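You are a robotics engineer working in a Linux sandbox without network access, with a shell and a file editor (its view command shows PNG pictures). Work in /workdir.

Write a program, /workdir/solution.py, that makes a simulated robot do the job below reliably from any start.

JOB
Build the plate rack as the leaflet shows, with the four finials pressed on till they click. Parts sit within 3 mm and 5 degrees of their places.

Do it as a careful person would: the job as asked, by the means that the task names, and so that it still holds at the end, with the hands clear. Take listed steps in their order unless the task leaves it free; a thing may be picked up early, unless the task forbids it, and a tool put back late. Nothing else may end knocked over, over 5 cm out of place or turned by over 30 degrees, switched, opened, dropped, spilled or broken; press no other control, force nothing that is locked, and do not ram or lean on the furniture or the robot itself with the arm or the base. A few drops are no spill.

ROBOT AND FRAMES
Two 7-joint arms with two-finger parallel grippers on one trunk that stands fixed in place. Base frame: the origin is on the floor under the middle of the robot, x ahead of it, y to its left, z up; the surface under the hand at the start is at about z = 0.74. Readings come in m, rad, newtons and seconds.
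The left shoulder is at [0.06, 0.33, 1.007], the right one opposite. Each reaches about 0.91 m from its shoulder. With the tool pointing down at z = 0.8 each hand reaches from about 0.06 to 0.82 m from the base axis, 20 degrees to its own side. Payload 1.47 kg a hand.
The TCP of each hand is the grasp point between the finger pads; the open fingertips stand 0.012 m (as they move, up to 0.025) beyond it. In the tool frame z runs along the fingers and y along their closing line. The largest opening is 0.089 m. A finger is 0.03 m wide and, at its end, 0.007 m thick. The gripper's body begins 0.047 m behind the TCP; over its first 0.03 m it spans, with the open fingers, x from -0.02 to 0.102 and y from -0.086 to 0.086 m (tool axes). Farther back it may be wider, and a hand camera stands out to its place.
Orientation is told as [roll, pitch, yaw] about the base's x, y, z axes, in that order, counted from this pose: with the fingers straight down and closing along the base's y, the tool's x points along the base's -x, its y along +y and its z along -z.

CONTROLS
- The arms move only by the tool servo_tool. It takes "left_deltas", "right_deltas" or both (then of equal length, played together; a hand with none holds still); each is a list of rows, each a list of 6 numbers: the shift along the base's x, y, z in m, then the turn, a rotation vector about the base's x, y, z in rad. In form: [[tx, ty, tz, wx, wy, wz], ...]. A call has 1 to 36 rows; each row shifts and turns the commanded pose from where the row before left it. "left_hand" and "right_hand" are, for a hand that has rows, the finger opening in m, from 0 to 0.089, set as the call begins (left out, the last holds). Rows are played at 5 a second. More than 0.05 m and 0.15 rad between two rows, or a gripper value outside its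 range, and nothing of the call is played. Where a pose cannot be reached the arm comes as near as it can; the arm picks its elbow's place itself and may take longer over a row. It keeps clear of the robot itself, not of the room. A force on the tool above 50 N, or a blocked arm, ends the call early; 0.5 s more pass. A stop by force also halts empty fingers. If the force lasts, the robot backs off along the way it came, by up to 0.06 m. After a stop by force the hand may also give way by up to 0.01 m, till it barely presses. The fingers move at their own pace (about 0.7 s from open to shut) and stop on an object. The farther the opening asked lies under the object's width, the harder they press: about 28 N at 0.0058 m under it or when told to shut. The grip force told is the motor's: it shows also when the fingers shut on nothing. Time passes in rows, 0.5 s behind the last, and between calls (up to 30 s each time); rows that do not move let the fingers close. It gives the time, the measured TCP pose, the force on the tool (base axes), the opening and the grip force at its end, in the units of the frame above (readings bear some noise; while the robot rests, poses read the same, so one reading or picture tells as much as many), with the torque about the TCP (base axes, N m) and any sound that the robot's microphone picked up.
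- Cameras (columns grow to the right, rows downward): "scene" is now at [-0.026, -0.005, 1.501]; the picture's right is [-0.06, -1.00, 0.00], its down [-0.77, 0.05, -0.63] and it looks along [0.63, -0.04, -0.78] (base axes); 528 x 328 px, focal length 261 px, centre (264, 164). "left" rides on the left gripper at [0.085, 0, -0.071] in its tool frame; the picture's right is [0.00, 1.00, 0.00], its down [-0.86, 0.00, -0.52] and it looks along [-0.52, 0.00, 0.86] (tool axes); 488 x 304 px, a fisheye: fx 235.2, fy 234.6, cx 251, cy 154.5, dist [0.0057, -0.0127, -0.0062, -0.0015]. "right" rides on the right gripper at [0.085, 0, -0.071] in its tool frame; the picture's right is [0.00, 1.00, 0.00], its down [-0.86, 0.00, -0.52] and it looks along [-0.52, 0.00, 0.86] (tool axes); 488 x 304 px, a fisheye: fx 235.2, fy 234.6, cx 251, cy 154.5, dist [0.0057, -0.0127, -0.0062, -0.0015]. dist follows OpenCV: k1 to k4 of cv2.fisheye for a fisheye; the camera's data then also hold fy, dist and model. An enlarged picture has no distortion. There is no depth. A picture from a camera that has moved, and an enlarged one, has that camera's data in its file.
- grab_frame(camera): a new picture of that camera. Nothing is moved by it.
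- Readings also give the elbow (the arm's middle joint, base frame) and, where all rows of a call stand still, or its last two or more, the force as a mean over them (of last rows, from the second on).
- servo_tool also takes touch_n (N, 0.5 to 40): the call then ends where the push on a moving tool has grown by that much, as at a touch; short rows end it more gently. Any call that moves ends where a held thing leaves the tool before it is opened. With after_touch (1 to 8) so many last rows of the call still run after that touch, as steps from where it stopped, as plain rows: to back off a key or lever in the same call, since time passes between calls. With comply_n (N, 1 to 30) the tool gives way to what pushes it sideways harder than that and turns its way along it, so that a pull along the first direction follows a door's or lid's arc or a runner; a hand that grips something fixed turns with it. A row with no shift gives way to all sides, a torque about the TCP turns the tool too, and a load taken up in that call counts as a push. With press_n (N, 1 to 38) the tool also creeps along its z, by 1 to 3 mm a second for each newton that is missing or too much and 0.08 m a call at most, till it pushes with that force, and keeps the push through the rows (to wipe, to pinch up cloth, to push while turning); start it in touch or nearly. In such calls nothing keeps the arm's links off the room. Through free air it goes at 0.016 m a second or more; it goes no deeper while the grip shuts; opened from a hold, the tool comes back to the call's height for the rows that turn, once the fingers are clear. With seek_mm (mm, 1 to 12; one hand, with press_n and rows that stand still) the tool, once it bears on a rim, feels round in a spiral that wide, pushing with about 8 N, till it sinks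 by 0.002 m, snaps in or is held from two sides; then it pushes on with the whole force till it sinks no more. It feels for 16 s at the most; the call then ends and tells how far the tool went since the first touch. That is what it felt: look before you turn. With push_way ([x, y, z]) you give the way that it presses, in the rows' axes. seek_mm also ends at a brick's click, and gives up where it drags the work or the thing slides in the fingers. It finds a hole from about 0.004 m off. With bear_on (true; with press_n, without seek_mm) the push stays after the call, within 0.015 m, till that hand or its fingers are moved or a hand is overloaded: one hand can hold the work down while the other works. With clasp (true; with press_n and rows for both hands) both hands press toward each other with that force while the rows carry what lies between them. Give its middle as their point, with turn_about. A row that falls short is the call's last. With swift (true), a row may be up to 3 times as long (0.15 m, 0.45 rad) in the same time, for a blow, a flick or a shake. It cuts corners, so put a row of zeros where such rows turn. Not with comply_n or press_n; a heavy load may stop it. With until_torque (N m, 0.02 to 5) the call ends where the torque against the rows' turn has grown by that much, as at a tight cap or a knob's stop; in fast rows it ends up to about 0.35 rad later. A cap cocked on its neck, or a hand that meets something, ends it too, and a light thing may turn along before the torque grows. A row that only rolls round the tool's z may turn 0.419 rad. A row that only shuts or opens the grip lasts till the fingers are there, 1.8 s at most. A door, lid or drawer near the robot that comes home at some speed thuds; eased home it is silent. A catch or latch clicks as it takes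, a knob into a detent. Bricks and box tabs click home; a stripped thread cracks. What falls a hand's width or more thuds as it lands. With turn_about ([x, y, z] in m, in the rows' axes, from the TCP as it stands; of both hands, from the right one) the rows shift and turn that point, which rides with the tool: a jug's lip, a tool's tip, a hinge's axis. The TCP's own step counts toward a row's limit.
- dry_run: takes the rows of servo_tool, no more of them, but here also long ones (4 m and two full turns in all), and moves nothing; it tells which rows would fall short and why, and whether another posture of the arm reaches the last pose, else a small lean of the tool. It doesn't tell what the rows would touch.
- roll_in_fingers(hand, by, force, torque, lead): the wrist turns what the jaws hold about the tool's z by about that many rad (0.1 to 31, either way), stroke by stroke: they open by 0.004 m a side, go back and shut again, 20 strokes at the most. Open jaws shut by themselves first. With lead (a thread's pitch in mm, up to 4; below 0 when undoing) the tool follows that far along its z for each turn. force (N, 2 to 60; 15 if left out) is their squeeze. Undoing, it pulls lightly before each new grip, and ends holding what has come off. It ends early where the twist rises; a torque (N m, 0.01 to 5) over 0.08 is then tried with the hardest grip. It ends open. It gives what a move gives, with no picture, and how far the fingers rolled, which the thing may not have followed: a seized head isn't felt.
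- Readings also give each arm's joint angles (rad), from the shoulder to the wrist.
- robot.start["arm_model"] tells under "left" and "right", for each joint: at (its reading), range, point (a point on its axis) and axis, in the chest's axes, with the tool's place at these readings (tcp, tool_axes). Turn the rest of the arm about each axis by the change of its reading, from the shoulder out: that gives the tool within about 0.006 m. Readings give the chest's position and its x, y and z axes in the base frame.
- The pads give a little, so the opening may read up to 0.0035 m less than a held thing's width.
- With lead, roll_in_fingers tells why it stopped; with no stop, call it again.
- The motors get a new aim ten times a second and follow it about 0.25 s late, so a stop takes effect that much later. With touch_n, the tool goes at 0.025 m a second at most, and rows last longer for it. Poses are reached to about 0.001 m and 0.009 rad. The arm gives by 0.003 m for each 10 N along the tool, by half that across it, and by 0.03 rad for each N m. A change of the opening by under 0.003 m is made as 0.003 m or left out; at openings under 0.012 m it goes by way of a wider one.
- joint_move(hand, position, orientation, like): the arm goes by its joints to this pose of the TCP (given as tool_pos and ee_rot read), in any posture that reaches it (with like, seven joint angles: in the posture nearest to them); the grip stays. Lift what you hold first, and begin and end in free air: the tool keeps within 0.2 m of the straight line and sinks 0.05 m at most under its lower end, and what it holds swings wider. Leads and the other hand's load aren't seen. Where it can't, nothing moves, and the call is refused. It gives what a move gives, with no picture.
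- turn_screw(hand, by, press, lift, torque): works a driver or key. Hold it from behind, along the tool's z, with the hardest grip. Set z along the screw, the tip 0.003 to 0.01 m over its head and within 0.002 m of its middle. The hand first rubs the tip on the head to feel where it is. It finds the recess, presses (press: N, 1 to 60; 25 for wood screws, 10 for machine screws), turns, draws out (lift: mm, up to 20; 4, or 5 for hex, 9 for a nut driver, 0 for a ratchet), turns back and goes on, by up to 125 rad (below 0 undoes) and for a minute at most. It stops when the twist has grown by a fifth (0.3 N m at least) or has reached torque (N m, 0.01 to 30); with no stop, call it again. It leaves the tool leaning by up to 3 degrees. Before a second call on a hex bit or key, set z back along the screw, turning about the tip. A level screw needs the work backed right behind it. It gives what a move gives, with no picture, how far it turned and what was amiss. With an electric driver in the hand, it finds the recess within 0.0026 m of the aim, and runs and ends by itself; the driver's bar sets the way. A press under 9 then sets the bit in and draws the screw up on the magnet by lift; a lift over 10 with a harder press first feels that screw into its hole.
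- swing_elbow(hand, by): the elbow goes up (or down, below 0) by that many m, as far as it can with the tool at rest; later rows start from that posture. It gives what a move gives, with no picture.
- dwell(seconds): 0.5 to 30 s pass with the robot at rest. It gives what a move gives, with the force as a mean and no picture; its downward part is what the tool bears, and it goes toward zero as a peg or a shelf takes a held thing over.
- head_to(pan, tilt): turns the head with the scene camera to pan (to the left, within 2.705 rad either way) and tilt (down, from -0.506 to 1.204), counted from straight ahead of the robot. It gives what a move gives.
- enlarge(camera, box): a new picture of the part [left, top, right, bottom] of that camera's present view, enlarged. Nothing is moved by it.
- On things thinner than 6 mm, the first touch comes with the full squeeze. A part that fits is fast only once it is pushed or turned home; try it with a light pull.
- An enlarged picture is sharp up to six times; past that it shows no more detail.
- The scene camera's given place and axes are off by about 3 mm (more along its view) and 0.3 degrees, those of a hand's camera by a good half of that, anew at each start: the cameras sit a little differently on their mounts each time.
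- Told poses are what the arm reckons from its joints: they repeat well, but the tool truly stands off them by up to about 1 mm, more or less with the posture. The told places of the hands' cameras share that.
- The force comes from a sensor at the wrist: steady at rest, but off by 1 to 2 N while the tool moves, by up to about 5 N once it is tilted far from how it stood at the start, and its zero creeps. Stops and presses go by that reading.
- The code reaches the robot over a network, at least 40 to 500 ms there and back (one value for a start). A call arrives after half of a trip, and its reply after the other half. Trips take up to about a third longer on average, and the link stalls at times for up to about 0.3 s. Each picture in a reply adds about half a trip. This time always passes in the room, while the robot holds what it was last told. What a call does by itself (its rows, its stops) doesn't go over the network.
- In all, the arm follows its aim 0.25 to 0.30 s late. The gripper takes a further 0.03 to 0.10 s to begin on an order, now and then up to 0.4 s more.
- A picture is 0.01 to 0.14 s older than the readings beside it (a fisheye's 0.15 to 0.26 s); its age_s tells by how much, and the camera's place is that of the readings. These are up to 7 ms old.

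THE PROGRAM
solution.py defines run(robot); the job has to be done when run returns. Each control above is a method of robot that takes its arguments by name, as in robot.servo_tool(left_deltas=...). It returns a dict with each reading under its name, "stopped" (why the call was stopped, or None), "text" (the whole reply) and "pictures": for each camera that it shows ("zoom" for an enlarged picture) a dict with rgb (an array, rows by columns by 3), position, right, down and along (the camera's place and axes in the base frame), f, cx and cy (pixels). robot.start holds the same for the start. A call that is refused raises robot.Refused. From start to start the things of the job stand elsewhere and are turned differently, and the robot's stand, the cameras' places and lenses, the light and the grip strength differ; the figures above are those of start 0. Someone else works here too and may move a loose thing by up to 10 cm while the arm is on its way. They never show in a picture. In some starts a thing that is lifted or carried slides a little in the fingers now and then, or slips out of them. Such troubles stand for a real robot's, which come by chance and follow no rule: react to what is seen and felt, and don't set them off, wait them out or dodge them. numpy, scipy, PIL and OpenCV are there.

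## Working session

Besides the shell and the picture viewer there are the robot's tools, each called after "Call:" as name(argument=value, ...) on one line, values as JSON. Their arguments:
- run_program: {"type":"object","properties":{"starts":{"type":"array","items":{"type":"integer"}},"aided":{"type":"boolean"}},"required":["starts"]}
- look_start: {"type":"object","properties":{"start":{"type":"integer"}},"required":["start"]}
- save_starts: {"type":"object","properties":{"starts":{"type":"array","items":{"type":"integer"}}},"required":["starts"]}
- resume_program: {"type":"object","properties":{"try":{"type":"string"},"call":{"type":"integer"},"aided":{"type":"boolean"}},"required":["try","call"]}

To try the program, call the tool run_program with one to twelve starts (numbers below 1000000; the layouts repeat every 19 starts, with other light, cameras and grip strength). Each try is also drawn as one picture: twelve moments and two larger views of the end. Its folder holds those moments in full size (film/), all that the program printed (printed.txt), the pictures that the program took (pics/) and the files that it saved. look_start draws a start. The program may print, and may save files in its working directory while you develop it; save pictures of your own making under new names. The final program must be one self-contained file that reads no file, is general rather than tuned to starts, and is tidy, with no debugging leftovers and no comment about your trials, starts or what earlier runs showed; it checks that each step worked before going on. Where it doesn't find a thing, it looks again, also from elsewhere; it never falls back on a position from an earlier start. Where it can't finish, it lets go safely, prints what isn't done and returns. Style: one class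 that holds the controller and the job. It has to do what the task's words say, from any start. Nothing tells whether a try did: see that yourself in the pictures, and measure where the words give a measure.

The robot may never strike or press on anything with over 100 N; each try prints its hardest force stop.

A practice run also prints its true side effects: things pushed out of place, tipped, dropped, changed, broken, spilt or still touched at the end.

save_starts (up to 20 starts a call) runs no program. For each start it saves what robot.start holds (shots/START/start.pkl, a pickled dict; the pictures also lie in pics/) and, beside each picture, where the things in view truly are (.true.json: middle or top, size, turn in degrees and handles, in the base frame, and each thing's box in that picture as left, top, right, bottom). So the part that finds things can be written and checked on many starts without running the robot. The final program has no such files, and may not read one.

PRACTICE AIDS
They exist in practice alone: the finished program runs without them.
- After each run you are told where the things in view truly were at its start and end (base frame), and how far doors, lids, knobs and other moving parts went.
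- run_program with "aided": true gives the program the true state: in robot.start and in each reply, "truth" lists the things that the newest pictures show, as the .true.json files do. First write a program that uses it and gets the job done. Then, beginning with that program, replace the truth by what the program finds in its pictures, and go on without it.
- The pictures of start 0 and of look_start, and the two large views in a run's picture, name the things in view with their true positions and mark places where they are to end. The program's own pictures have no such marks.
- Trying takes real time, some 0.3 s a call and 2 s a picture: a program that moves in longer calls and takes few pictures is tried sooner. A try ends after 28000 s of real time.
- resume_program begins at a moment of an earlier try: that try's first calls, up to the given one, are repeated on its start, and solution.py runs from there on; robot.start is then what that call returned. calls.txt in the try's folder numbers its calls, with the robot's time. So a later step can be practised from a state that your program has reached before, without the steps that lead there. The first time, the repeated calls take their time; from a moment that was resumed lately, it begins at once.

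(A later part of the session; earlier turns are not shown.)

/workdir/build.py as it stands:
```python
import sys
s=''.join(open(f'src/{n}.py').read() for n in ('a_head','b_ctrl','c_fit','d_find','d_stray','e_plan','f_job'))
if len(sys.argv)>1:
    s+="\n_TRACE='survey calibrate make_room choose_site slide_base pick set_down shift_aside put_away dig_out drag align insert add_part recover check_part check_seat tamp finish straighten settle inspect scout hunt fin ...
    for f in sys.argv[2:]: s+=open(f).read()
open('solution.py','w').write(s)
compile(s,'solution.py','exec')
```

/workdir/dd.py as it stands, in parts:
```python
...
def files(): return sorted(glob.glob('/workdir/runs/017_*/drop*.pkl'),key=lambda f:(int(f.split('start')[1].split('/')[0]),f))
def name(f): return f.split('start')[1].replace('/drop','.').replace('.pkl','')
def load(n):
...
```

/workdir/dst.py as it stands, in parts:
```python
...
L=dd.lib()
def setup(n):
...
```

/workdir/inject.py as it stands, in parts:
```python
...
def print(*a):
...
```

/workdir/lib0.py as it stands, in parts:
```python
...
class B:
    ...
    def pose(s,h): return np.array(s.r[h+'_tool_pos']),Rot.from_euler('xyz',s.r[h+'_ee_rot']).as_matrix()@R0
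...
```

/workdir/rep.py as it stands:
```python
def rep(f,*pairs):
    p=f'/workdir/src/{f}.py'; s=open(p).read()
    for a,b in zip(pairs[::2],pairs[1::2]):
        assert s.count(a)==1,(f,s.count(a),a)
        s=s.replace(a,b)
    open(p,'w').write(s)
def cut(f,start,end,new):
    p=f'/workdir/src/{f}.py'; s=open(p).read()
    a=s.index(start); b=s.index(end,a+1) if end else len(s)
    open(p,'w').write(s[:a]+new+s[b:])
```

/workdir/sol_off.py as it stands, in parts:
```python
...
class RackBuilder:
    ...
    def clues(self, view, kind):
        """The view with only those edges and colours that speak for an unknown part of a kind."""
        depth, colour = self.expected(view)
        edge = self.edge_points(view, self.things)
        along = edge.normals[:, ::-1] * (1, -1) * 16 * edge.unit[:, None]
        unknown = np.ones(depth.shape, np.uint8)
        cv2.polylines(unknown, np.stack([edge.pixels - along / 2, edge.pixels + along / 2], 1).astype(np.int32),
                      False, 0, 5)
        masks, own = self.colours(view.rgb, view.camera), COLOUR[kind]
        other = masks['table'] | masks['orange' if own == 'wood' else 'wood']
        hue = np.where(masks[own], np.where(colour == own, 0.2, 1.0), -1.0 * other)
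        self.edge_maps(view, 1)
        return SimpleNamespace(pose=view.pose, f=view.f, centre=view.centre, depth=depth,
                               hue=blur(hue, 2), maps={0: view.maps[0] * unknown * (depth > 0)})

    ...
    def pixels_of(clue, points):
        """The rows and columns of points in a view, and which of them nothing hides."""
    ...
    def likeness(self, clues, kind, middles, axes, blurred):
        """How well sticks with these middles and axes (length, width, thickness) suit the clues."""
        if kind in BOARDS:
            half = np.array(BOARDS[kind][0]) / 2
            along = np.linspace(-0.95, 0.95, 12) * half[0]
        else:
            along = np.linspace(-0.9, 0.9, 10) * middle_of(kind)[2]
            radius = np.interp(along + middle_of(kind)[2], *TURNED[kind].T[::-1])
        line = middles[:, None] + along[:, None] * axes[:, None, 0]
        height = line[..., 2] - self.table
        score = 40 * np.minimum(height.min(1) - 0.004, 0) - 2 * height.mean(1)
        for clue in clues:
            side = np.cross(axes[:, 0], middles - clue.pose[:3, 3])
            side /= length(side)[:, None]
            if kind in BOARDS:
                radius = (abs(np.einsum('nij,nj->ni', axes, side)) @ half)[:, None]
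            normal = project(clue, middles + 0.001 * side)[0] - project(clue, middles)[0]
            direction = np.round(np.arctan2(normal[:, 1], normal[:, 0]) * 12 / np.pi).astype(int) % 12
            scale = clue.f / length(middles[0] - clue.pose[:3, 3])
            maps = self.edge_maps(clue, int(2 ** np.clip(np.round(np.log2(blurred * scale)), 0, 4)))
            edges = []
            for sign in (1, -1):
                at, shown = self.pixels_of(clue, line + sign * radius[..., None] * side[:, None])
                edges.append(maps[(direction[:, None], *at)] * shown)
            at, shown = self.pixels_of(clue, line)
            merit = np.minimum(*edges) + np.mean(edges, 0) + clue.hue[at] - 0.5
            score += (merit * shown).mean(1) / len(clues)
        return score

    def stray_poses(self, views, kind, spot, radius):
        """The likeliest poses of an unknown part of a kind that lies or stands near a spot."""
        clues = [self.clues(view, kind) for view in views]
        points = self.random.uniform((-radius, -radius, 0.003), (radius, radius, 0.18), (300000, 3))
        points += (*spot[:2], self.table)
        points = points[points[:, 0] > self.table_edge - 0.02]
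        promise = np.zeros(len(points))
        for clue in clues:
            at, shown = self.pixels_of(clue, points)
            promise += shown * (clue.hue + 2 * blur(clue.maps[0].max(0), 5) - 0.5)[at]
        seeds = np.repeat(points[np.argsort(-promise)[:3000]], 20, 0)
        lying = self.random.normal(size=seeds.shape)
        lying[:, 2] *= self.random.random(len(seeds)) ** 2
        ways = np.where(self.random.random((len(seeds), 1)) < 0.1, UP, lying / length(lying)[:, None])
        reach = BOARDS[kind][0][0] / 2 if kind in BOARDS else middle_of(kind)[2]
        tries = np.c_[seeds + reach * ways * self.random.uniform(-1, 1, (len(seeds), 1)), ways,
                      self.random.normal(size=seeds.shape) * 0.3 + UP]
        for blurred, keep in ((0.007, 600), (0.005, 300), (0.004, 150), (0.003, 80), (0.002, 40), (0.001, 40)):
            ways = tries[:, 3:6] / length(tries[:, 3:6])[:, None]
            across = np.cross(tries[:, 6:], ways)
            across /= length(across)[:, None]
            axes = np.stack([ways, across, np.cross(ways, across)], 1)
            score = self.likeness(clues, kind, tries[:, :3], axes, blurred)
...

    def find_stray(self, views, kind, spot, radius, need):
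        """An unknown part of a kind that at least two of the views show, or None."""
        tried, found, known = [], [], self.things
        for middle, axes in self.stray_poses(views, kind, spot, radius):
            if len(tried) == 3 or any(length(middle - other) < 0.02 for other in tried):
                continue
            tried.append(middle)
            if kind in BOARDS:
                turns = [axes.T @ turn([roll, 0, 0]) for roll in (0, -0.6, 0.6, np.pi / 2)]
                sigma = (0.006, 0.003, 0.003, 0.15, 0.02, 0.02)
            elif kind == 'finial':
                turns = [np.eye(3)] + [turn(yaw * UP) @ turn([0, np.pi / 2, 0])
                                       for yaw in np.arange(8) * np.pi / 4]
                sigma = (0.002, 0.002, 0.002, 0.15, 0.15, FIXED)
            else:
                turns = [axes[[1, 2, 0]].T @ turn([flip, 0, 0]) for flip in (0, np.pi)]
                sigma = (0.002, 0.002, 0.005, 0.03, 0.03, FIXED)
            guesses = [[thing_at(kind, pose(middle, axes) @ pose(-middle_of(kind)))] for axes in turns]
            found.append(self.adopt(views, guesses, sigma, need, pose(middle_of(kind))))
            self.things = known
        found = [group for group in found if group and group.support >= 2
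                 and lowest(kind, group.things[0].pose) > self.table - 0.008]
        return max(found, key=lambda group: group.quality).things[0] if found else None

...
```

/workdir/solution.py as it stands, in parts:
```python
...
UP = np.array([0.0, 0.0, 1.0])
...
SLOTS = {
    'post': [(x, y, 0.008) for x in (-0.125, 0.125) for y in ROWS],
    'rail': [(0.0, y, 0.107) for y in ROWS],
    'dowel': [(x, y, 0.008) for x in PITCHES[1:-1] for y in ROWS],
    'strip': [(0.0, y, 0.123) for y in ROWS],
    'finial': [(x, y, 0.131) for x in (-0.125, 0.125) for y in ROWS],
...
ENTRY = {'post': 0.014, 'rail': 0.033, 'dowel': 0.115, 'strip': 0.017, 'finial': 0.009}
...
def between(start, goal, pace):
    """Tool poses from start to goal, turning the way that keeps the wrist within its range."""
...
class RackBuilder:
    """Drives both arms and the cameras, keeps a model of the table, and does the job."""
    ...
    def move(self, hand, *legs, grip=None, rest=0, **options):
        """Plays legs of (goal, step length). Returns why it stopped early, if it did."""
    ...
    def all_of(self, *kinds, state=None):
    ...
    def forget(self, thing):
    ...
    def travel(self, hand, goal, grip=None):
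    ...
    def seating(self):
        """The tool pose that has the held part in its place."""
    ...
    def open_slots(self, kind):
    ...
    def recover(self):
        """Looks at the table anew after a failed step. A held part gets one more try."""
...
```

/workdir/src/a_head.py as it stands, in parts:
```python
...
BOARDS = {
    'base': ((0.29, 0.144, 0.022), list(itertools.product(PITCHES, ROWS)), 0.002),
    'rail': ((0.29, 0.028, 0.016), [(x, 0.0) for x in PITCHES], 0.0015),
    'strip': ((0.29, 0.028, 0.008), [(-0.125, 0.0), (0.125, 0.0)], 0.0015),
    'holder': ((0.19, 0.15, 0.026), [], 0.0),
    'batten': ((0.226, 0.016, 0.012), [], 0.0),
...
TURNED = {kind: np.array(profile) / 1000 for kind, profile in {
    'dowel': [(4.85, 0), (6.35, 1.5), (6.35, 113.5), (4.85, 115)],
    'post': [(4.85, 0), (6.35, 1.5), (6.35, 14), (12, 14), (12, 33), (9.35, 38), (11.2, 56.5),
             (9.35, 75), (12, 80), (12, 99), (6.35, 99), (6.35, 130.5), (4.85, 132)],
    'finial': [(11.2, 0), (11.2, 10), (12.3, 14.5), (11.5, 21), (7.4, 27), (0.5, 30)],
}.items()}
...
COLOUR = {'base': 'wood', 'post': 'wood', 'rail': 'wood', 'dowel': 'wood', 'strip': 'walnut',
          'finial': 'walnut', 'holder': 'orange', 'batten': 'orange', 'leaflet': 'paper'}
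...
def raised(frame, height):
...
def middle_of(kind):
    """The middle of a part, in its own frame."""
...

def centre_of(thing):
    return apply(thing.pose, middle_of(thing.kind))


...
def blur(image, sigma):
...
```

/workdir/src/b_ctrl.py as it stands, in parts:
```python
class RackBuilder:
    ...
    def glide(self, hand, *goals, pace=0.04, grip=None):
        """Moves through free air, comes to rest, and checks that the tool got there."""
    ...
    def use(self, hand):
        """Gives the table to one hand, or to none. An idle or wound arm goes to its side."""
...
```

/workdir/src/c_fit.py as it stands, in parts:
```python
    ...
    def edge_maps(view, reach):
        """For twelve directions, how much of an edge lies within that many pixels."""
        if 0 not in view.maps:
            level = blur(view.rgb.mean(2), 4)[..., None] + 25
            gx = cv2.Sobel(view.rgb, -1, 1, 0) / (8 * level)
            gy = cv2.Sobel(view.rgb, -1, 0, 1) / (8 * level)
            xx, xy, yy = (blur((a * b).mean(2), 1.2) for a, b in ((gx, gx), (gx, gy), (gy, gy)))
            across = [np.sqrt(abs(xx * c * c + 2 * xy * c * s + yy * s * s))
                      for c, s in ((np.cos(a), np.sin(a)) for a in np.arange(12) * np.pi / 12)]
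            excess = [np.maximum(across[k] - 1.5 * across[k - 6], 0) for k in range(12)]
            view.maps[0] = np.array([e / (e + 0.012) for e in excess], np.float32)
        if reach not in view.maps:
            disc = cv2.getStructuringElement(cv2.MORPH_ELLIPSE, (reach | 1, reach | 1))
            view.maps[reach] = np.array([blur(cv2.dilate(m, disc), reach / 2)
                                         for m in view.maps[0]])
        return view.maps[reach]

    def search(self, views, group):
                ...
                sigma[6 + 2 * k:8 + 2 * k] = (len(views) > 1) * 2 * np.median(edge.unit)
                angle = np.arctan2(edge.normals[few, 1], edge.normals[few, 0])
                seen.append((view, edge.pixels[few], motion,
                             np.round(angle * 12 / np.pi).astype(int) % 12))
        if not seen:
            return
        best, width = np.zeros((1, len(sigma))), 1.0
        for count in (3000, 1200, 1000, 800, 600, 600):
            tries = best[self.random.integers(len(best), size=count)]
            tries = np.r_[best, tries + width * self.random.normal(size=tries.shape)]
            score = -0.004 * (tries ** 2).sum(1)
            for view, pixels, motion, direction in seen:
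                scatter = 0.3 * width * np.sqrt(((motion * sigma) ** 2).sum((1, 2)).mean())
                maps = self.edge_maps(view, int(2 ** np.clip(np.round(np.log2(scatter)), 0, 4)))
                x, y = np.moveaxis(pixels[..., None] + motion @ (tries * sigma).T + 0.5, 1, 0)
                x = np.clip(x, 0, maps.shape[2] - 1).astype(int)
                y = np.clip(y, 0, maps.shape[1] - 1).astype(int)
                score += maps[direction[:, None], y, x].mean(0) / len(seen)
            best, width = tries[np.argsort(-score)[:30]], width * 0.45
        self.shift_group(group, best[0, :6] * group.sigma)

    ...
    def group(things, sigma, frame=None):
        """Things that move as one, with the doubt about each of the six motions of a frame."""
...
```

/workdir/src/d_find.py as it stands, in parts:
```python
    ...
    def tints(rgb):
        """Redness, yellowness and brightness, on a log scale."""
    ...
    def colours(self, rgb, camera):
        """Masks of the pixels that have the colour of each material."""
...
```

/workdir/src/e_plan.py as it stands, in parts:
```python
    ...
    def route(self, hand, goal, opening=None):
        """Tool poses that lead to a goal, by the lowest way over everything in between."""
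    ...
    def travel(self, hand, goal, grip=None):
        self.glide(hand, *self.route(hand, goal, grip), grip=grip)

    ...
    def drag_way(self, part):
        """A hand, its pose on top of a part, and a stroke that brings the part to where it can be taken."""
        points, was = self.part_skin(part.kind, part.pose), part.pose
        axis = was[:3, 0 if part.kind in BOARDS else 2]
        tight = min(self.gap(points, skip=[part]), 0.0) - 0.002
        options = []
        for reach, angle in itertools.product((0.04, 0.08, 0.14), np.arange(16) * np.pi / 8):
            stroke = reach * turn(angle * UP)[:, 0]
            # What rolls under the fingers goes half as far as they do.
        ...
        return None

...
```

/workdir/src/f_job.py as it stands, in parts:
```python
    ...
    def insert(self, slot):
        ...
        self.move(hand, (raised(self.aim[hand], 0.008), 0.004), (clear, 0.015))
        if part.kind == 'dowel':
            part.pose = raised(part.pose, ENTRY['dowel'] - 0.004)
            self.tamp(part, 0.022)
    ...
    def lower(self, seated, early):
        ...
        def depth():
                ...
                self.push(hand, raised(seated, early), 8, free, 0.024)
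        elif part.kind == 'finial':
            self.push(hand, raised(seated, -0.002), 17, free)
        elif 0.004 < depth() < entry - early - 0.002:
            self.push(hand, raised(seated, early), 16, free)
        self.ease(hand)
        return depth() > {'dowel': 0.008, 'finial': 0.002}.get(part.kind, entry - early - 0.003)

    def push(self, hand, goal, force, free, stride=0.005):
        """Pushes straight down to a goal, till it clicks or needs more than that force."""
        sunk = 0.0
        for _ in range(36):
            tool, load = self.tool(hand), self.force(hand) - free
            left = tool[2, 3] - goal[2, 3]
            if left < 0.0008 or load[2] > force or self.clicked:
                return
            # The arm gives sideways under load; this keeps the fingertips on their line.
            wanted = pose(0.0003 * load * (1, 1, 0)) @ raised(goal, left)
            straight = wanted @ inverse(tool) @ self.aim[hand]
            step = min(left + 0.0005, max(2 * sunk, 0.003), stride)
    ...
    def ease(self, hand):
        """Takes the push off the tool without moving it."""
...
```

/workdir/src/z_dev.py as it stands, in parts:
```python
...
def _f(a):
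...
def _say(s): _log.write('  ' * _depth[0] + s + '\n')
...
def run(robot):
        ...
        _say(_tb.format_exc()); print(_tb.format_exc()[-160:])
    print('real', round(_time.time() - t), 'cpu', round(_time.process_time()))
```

View /workdir/m.png

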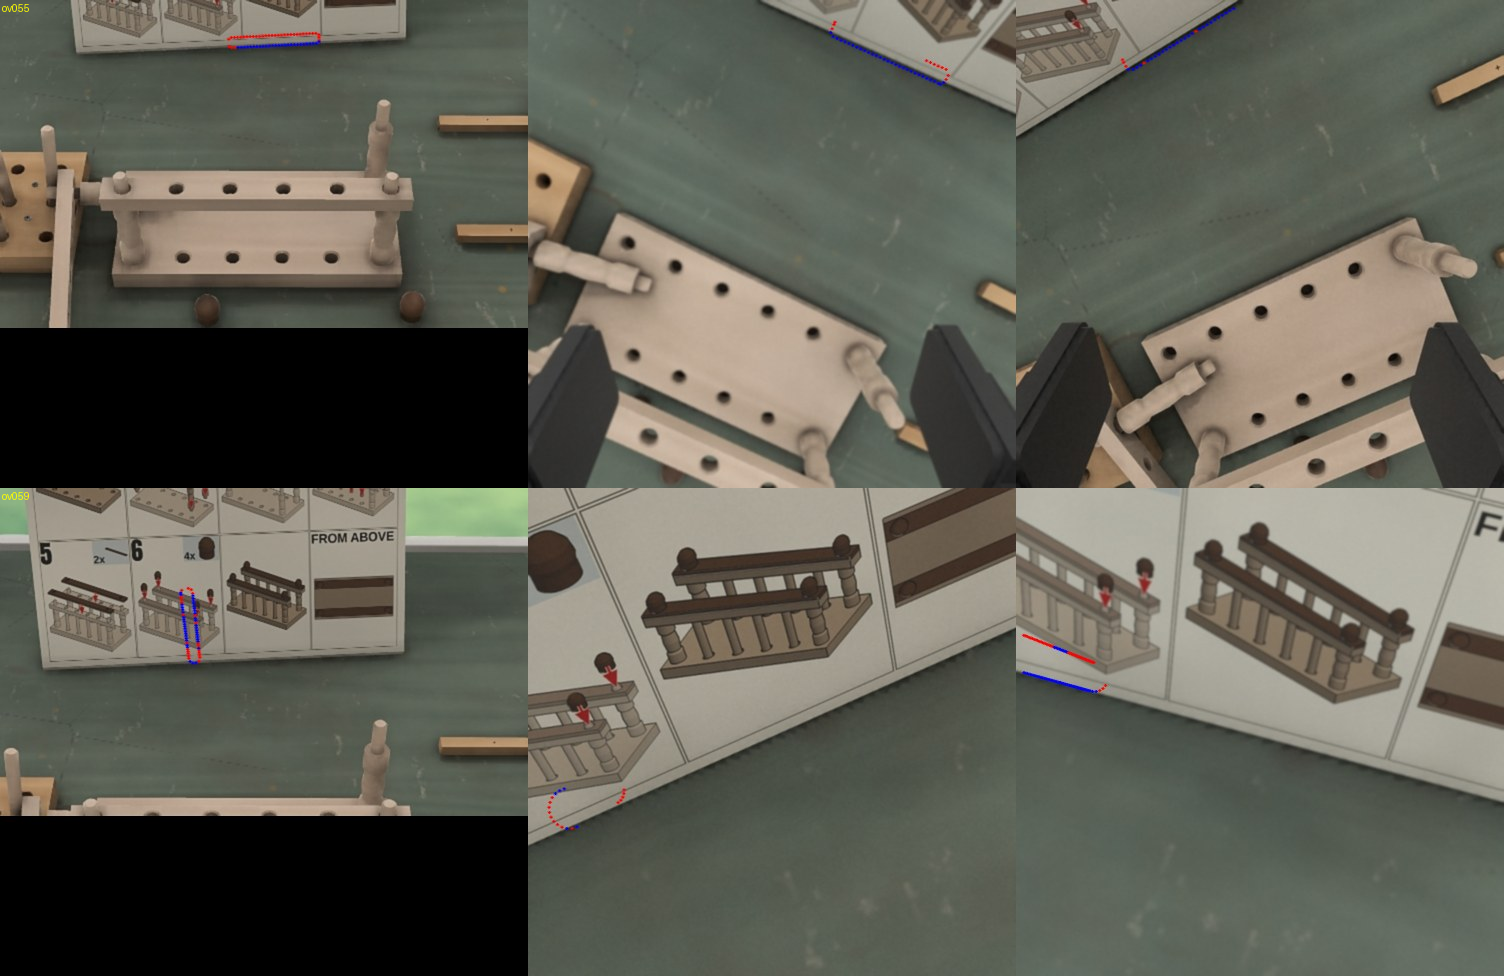

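```bash
cd /workdir && cat dst.py && cat > t7.py <<'EOF'
import dd,sys,numpy as np,pickle,os
from dst import *
out=[]
for n in [dd.name(f) for f in dd.files()]:
    f=f'data/stray{n}.pkl'
    if not os.path.exists(f): continue
    p=pickle.load(open(f,'rb'))
    if p is None: continue
    d,S,c,vs=setup(n); kind=p.kind
    ax=p.pose[:3,0 if kind in L.BOARDS else 2]; r=0.14 if kind in L.BOARDS else L.middle_of(kind)[2]*0.85
    pts=L.centre_of(p)+np.linspace(-r,r,24)[:,None]*ax
    res=[]
    for v in vs:
        cl=S.clues(v,kind); at,sh=S.pixels_of(cl,pts)
        if sh.sum()<4: continue
        m=S.colours(v.rgb,v.camera)
        table,wr=S.palette.get(v.camera,S.palette['scene']); t=(S.tints(v.rgb)[at][sh]-table)/(wr,wr,1)
        res.append('%.1f(r%.1f)'%(m[L.COLOUR[kind]][at][sh].mean(),np.median(t[:,0])))
    out.append(f'{n}{kind[0]} '+' '.join(res))
print(' | '.join(out))
EOF
timeout 550 python3 t7.py
```

```text
import dd,sys,numpy as np,cv2,time
np.set_printoptions(precision=3,suppress=True)
L=dd.lib()
def setup(n):
    d=dd.load(n); c=np.array([*d['lost'][:2,3],0.76])
    S=L.RackBuilder.__new__(L.RackBuilder); S.__dict__.update(d['state']); S.skins={}; S.now=d['now']
    vs=[dd.unpack(v) for v in d['views'][1:]]
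    vs=sorted(vs,key=lambda v:np.linalg.norm(L.project(v,c)[0]-(264,164)))[:2]
    return d,S,c,vs+[dd.unpack(h) for h in d['hands']]
if __name__=='__main__':
  for n in sys.argv[1:]:
    d,S,c,vs=setup(n); t=time.time()
    f=S.stray_poses(vs,d['kind'],c)
    out=[]
    for s,m,a in f:
        if all(np.linalg.norm(m-o[1])>0.04 for o in out): out.append((s,m,a))
    T=np.array([t['centre'] for t in d['truth'] if t['name'].split()[-1]==d['kind']] or [[0,0,0]])
    print(n,d['kind'],'%.1fs'%(time.time()-t),' | '.join('%.2f %s tilt%.0f err%.0f'%(s,m,np.degrees(np.arccos(abs(a[0,2]))),1000*np.linalg.norm(T-m,axis=1).min()) for s,m,a in out[:2]))
0.0p 0.2(r1.4) 0.9(r1.2) 1.0(r1.0) | 0.1f 0.7(r1.9) 0.7(r1.8) 1.0(r1.6) 1.0(r1.7) | 0.2p 0.8(r1.2) 1.0(r1.0) 1.0(r0.9) | 0.3r 0.7(r1.1) 0.6(r1.2) 0.8(r1.0) 0.8(r1.0) | 0.4f 1.0(r1.9) 1.0(r1.9) 1.0(r1.7) 1.0(r1.7) | 0.5s 0.9(r1.7) 0.9(r1.8) 1.0(r1.7) 0.9(r1.7) | 1.1f 1.0(r1.9) 1.0(r1.9) 1.0(r1.7) 1.0(r1.8) | 1.2d 0.0(r0.0) 1.0(r1.0) | 1.3s 0.9(r2.0) 0.7(r2.0) 0.3(r1.9) 0.3(r1.8) | 1.4d 1.0(r1.3) 1.0(r1.2) 1.0(r1.1) 1.0(r1.0) | 1.5f 1.0(r1.9) 1.0(r1.9) 1.0(r1.6) | 1.6d 1.0(r1.1) 1.0(r1.1) 1.0(r1.0) 1.0(r1.0) | 2.0p 0.9(r1.1) 1.0(r1.1) 1.0(r1.0) 1.0(r1.0) | 2.1f 1.0(r1.8) 1.0(r1.8) 0.9(r1.8) | 2.2p 0.6(r1.2) 0.3(r1.2) 1.0(r0.9) 1.0(r1.0) | 2.3r 0.8(r1.1) 0.8(r1.0) 0.7(r1.0) 0.7(r1.0) | 2.5s 0.9(r2.0) 0.9(r1.7) 0.9(r1.7) | 4.0d 1.0(r1.2) 0.8(r1.2) 1.0(r1.0) 1.0(r1.0) | 4.1f 0.6(r1.9) 1.0(r1.6) 1.0(r1.6) | 4.2d 1.0(r1.1) 1.0(r1.0) 1.0(r1.0) | 4.3s  | 4.4d 1.0(r1.1) 1.0(r1.1) 1.0(r1.0) 1.0(r1.0) | 4.6d 1.0(r1.1) 1.0(r1.1) 1.0(r1.0) 1.0(r1.0) | 6.0p 1.0(r1.1) 1.0(r1.1) 1.0(r1.0) 1.0(r1.0) | 6.1f 0.5(r2.0) 1.0(r1.6) 1.0(r1.7) | 6.2p 0.9(r1.1) 0.9(r1.1) 1.0(r0.9) 1.0(r1.0) | 9.0d 0.0(r1.5) 0.1(r1.5) 1.0(r1.0) 0.8(r0.9) | 9.2d 0.8(r1.3) 0.6(r1.3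) 1.0(r1.0) 1.0(r1.0) | 9.3s 1.0(r2.0) 1.0(r2.0) 1.0(r1.6) 1.0(r1.6) | 9.4d 1.0(r1.1) 1.0(r1.2) 1.0(r1.0) 1.0(r0.9) | 9.6d 1.0(r1.1) 1.0(r1.2) 1.0(r1.0) 1.0(r0.9) | 10.0d 1.0(r1.1) 0.9(r1.0) 1.0(r1.0) | 10.1f 0.3(r0.5) 0.8(r1.7) | 10.2d 1.0(r1.0) 1.0(r1.0) 1.0(r1.0) | 10.3s 1.0(r1.6) 0.9(r1.6) 0.9(r1.9) 0.8(r1.9) | 10.4d 1.0(r1.1) 1.0(r1.0) 1.0(r1.0) | 10.6d 0.9(r1.1) 0.9(r1.0) 1.0(r1.0) 1.0(r1.0) | 11.0d 1.0(r1.1) 0.9(r1.1) 1.0(r1.0) 1.0(r1.1) | 11.1f 1.0(r2.0) 1.0(r1.8) | 11.2d 0.9(r1.1) 1.0(r1.1) 1.0(r1.1) 1.0(r1.1) | 11.3s 1.0(r1.6) 0.9(r1.7) 0.9(r1.9) 0.9(r2.0) | 11.4d 0.5(r1.1) 0.9(r1.1) 1.0(r1.1) 1.0(r1.1) | 11.5f 0.8(r1.9) 0.8(r1.9) 0.4(r1.9) | 11.6d 0.9(r1.1) 1.0(r1.1) 1.0(r1.0) 1.0(r1.1) | 13.1f 1.0(r1.8) 0.9(r1.9) 1.0(r1.9) | 13.2p 1.0(r1.1) 1.0(r1.1) 1.0(r0.9) 0.8(r1.1) | 13.3r 0.7(r1.1) 0.7(r1.0) 0.8(r1.0) 0.7(r1.0) | 16.0p 0.3(r1.2) 0.0(r1.3) 1.0(r1.1) 1.0(r1.0) | 16.1f 0.8(r2.0) 0.8(r2.0) 1.0(r1.9) 0.9(r1.9) | 16.2p 1.0(r1.1) 1.0(r1.0) 1.0(r0.9) | 16.3r 0.8(r1.1) 0.8(r1.0) 0.8(r1.0) | 16.4f 1.0(r1.8) 1.0(r1.6) | 16.5s 1.0(r1.7) 0.9(r1.8) 0.9(r1.8)
```

```bash
cd /workdir && cat > ed8.py <<'EOF'
from rep import *
rep('c_fit',
"""        \"\"\"For twelve directions, how much of an edge lies within that many pixels.\"\"\"""",
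"""        \"\"\"For twelve directions, how much of an edge (up to 255) lies within that many pixels.\"\"\"""",
"np.array([e / (e + 0.012) for e in excess], np.float32)","np.array([255 * e / (e + 0.012) for e in excess], np.uint8)",
"""            tries = best[self.random.integers(len(best), size=count)]
""","""            # The pose as it was believed stays in the race to the end.
            best = np.r_[best, np.zeros((5, len(sigma)))]
            tries = best[self.random.integers(len(best), size=count)]
""",
"maps[direction[:, None], y, x].mean(0) / len(seen)","maps[direction[:, None], y, x].mean(0) / (255 * len(seen))")
rep('d_stray',
"edges.append(maps[(direction[:, None], *at)] * shown)","edges.append(maps[(direction[:, None], *at)] * shown / 255)",
"2 * blur(clue.maps[0].max(0), 5) - 0.5","blur(clue.maps[0].max(0), 5) / 128 - 0.5",
"other = masks['table'] | masks[","other = masks['table'] | masks['paper'] | masks[",
"""    def stray_poses(self, views, kind, spot, radius):""","""    def stray_poses(self, clues, kind, spot, radius):""",
"""        clues = [self.clues(view, kind) for view in views]
""","",
"""        tried, found, known = [], [], self.things
        for middle, axes in self.stray_poses(views, kind, spot, radius):""",
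"""        tried, found, known = [], [], self.things
        clues = [self.clues(view, kind) for view in views]
        for middle, axes in self.stray_poses(clues, kind, spot, radius):""",
"""        found = [group for group in found if group and group.support >= 2
""","""        found = [group for group in found if group and group.support >= 2
                 and self.has_its_colour(clues, group.things[0])
""",
"""    def find_stray(self""","""    def has_its_colour(self, clues, part):
        \"\"\"Whether the views show a part's material where it is thought to be.\"\"\"
        reach = BOARDS[part.kind][0][0] / 2 if part.kind in BOARDS else middle_of(part.kind)[2]
        line = centre_of(part) + np.linspace(-0.85, 0.85, 24)[:, None] * reach * axis_of(part)
        hues = []
        for clue in clues:
            at, shown = self.pixels_of(clue, line)
            hues += list(clue.hue[at][shown])
        return sum(hue > 0.1 for hue in hues) > 0.4 * len(hues)

    def find_stray(self""",
"reach = BOARDS[part.kind][0][0] / 2 if part.kind in BOARDS else middle_of(part.kind)[2]\n        line = centre_of(part) + np.linspace(-0.85, 0.85, 24)[:, None] * reach * axis_of(part)",
"reach = half_length(part.kind) * axis_of(part)\n        line = centre_of(part) + np.linspace(-0.85, 0.85, 24)[:, None] * reach",
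"reach = BOARDS[kind][0][0] / 2 if kind in BOARDS else middle_of(kind)[2]","reach = half_length(kind)")
rep('a_head',"""def centre_of(thing):""","""def half_length(kind):
    return BOARDS[kind][0][0] / 2 if kind in BOARDS else middle_of(kind)[2]


def axis_of(part):
    return part.pose[:3, 0 if part.kind in BOARDS else 2]


def centre_of(thing):""")
rep('e_plan',"""        axis = was[:3, 0 if part.kind in BOARDS else 2]
""","""        axis = axis_of(part)
""",
"""        self.glide(hand, *self.route(hand, goal, grip), grip=grip)""","""        \"\"\"Takes a hand to a goal, once the other one is out of the way.\"\"\"
        self.use(hand)
        self.glide(hand, *self.route(hand, goal, grip), grip=grip)""")
import re
for f in ('d_stray','f_job'):
    p=f'src/{f}.py'; s=open(p).read()
    s,n=re.subn(r' +self\.use\(hand\)\n( +self\.travel\(hand)',r'\1',s); print(f,n); open(p,'w').write(s)
cut('f_job',"        if part.kind == 'dowel':\n            # Pushed hard","    def push(",
"""        if part.kind == 'finial':
            self.push(hand, raised(seated, -0.002), 17, free)
            self.ease(hand)
            return depth() > 0.002
        # Only a part that a light push has got into the mouth of its hole may be pushed hard.
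        if depth() < 0.004:
            self.push(hand, raised(seated, entry - 0.005), 5, free)
        entered = depth() > (0.0013 if part.kind in TURNED else 0.004)
        if entered and part.kind == 'dowel':
            self.push(hand, raised(seated, entry - 0.013), 27, free)
            self.push(hand, raised(seated, early), 8, free, 0.024)
        elif entered and depth() < entry - early - 0.002:
            self.push(hand, raised(seated, early), 16, free)
        self.ease(hand)
        # A dowel that has entered is never drawn back, for it would lift the rail.
        return entered if part.kind == 'dowel' else depth() > entry - early - 0.003

""")
rep('z_dev',"round(_time.process_time()))","round(_time.process_time()), 'MB', __import__('resource').getrusage(0).ru_maxrss // 1024)")
EOF
python3 ed8.py && grep -n "self.use(" src/*.py && python3 build.py dev && python3 mock2.py 8 17
```

```text
d_stray 1
f_job 6
src/d_find.py:209:        self.use(None)
src/d_stray.py:165:        self.use(None)
src/e_plan.py:88:        self.use(hand)
src/f_job.py:549:        self.use(None)
src/f_job.py:565:        for step in (self.recover, self.lay_down, lambda: self.use(None)):
8 25 [0, 0, 0, 0, 0] cpu 14 route 9 max 0.7 357 2235 pl0.1 pl0.0 pl0.0 pl0.0 rr0.3 rr0.0 dr0.0 dr0.0 dl0.1 dl0.0 dl0.0 dl0.0 dl0.0 dl0.0 sr0.3 sr0.0 fr0.0 fr0.0 fl0.1 fl0.1
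17 25 [0, 0, 0, 0, 0] cpu 15 route 9 max 0.6 376 2400 f*l0.1 pl0.1 pl0.0 pl0.0 pl0.0 rr0.1 rr0.1 dr0.0 dl0.1 dl0.0 dl0.0 dl0.0 dl0.0 dl0.0 dl0.0 sr0.1 sr0.0 fr0.0 fr0.0 fl0.2 fl0.4
```

```bash
cd /workdir && cat > inject.py <<'EOF'

_P = dict(post=0.3, rail=0.4, dowel=0.15, strip=0.4, finial=0.25)
_align, _assemble = RackBuilder.align, RackBuilder.assemble
def _align2(S):
    part = S.held
    if not hasattr(S, '_rng'):
        S._rng = np.random.default_rng(int(S.lens['scene']['rgb'].sum()) % 100000); S._drops = 0
    if S._drops < 5 and not getattr(part, '_tried', False) and S._rng.random() < _P[part.kind] * (0.3 if getattr(S, '_just', False) else 1):
        S._drops += 1; S._just = True
        def glide(hand, *goals, pace=0.04, grip=None):
            path = [S.aim[hand]]
            for g in goals: path += between(path[-1], g, pace)
            k = int(S._rng.integers(0, min(len(path), 14)))
            S.move(hand, *[(p, 0.05) for p in path[1:k + 1]])
            S.held = None; S.forget(part)
            _say(f'INJECT {_f(part)}')
            S.move(hand, *[(p, 0.05) for p in path[k + 1:k + 4]], grip=part.width + 0.012, rest=1)
            raise RuntimeError(f'INJ {part.kind}')
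        S.glide = glide
        try: S.travel(part.hand, raised(S.seating(), ENTRY[part.kind] + 0.014))
        finally: del S.glide
    S._just = False; part._tried = True
    return _align(S)
RackBuilder.align = _align2
_persist = RackBuilder.persist
RackBuilder.persist = lambda S, step: _persist(S, step, 5)
def _assemble2(S):
    for _ in range(2):
        try: return _assemble(S)
        except RuntimeError as e:
            kind = next(k for k in SLOTS if S.open_slots(k)); print('GAVE UP', kind, e); _say('GAVEUP')
            if kind in ('post', 'rail') or S.held: return
            S.recover()
            rest = [p for p in S.all_of(kind) if p.state != 'built']
            if len(S.all_of(kind)) == len(SLOTS[kind]): S.forget(max(rest, key=off_kilter))
            SLOTS[kind].remove(S.open_slots(kind)[-1])
RackBuilder.assemble = _assemble2
EOF
cat >> src/z_dev.py <<'EOF'
_print = print
def print(*a):
    s = ' '.join(map(str, a)); _say('PRINT ' + s); _print(s.replace('Trouble: ', '')[:160])
EOF
python3 build.py dev inject.py && python3 - <<'EOF'
import re
s=open('/workdir/solution.py').read(); print(len(s.split('\n')))
EOF
```

```text
2344
```

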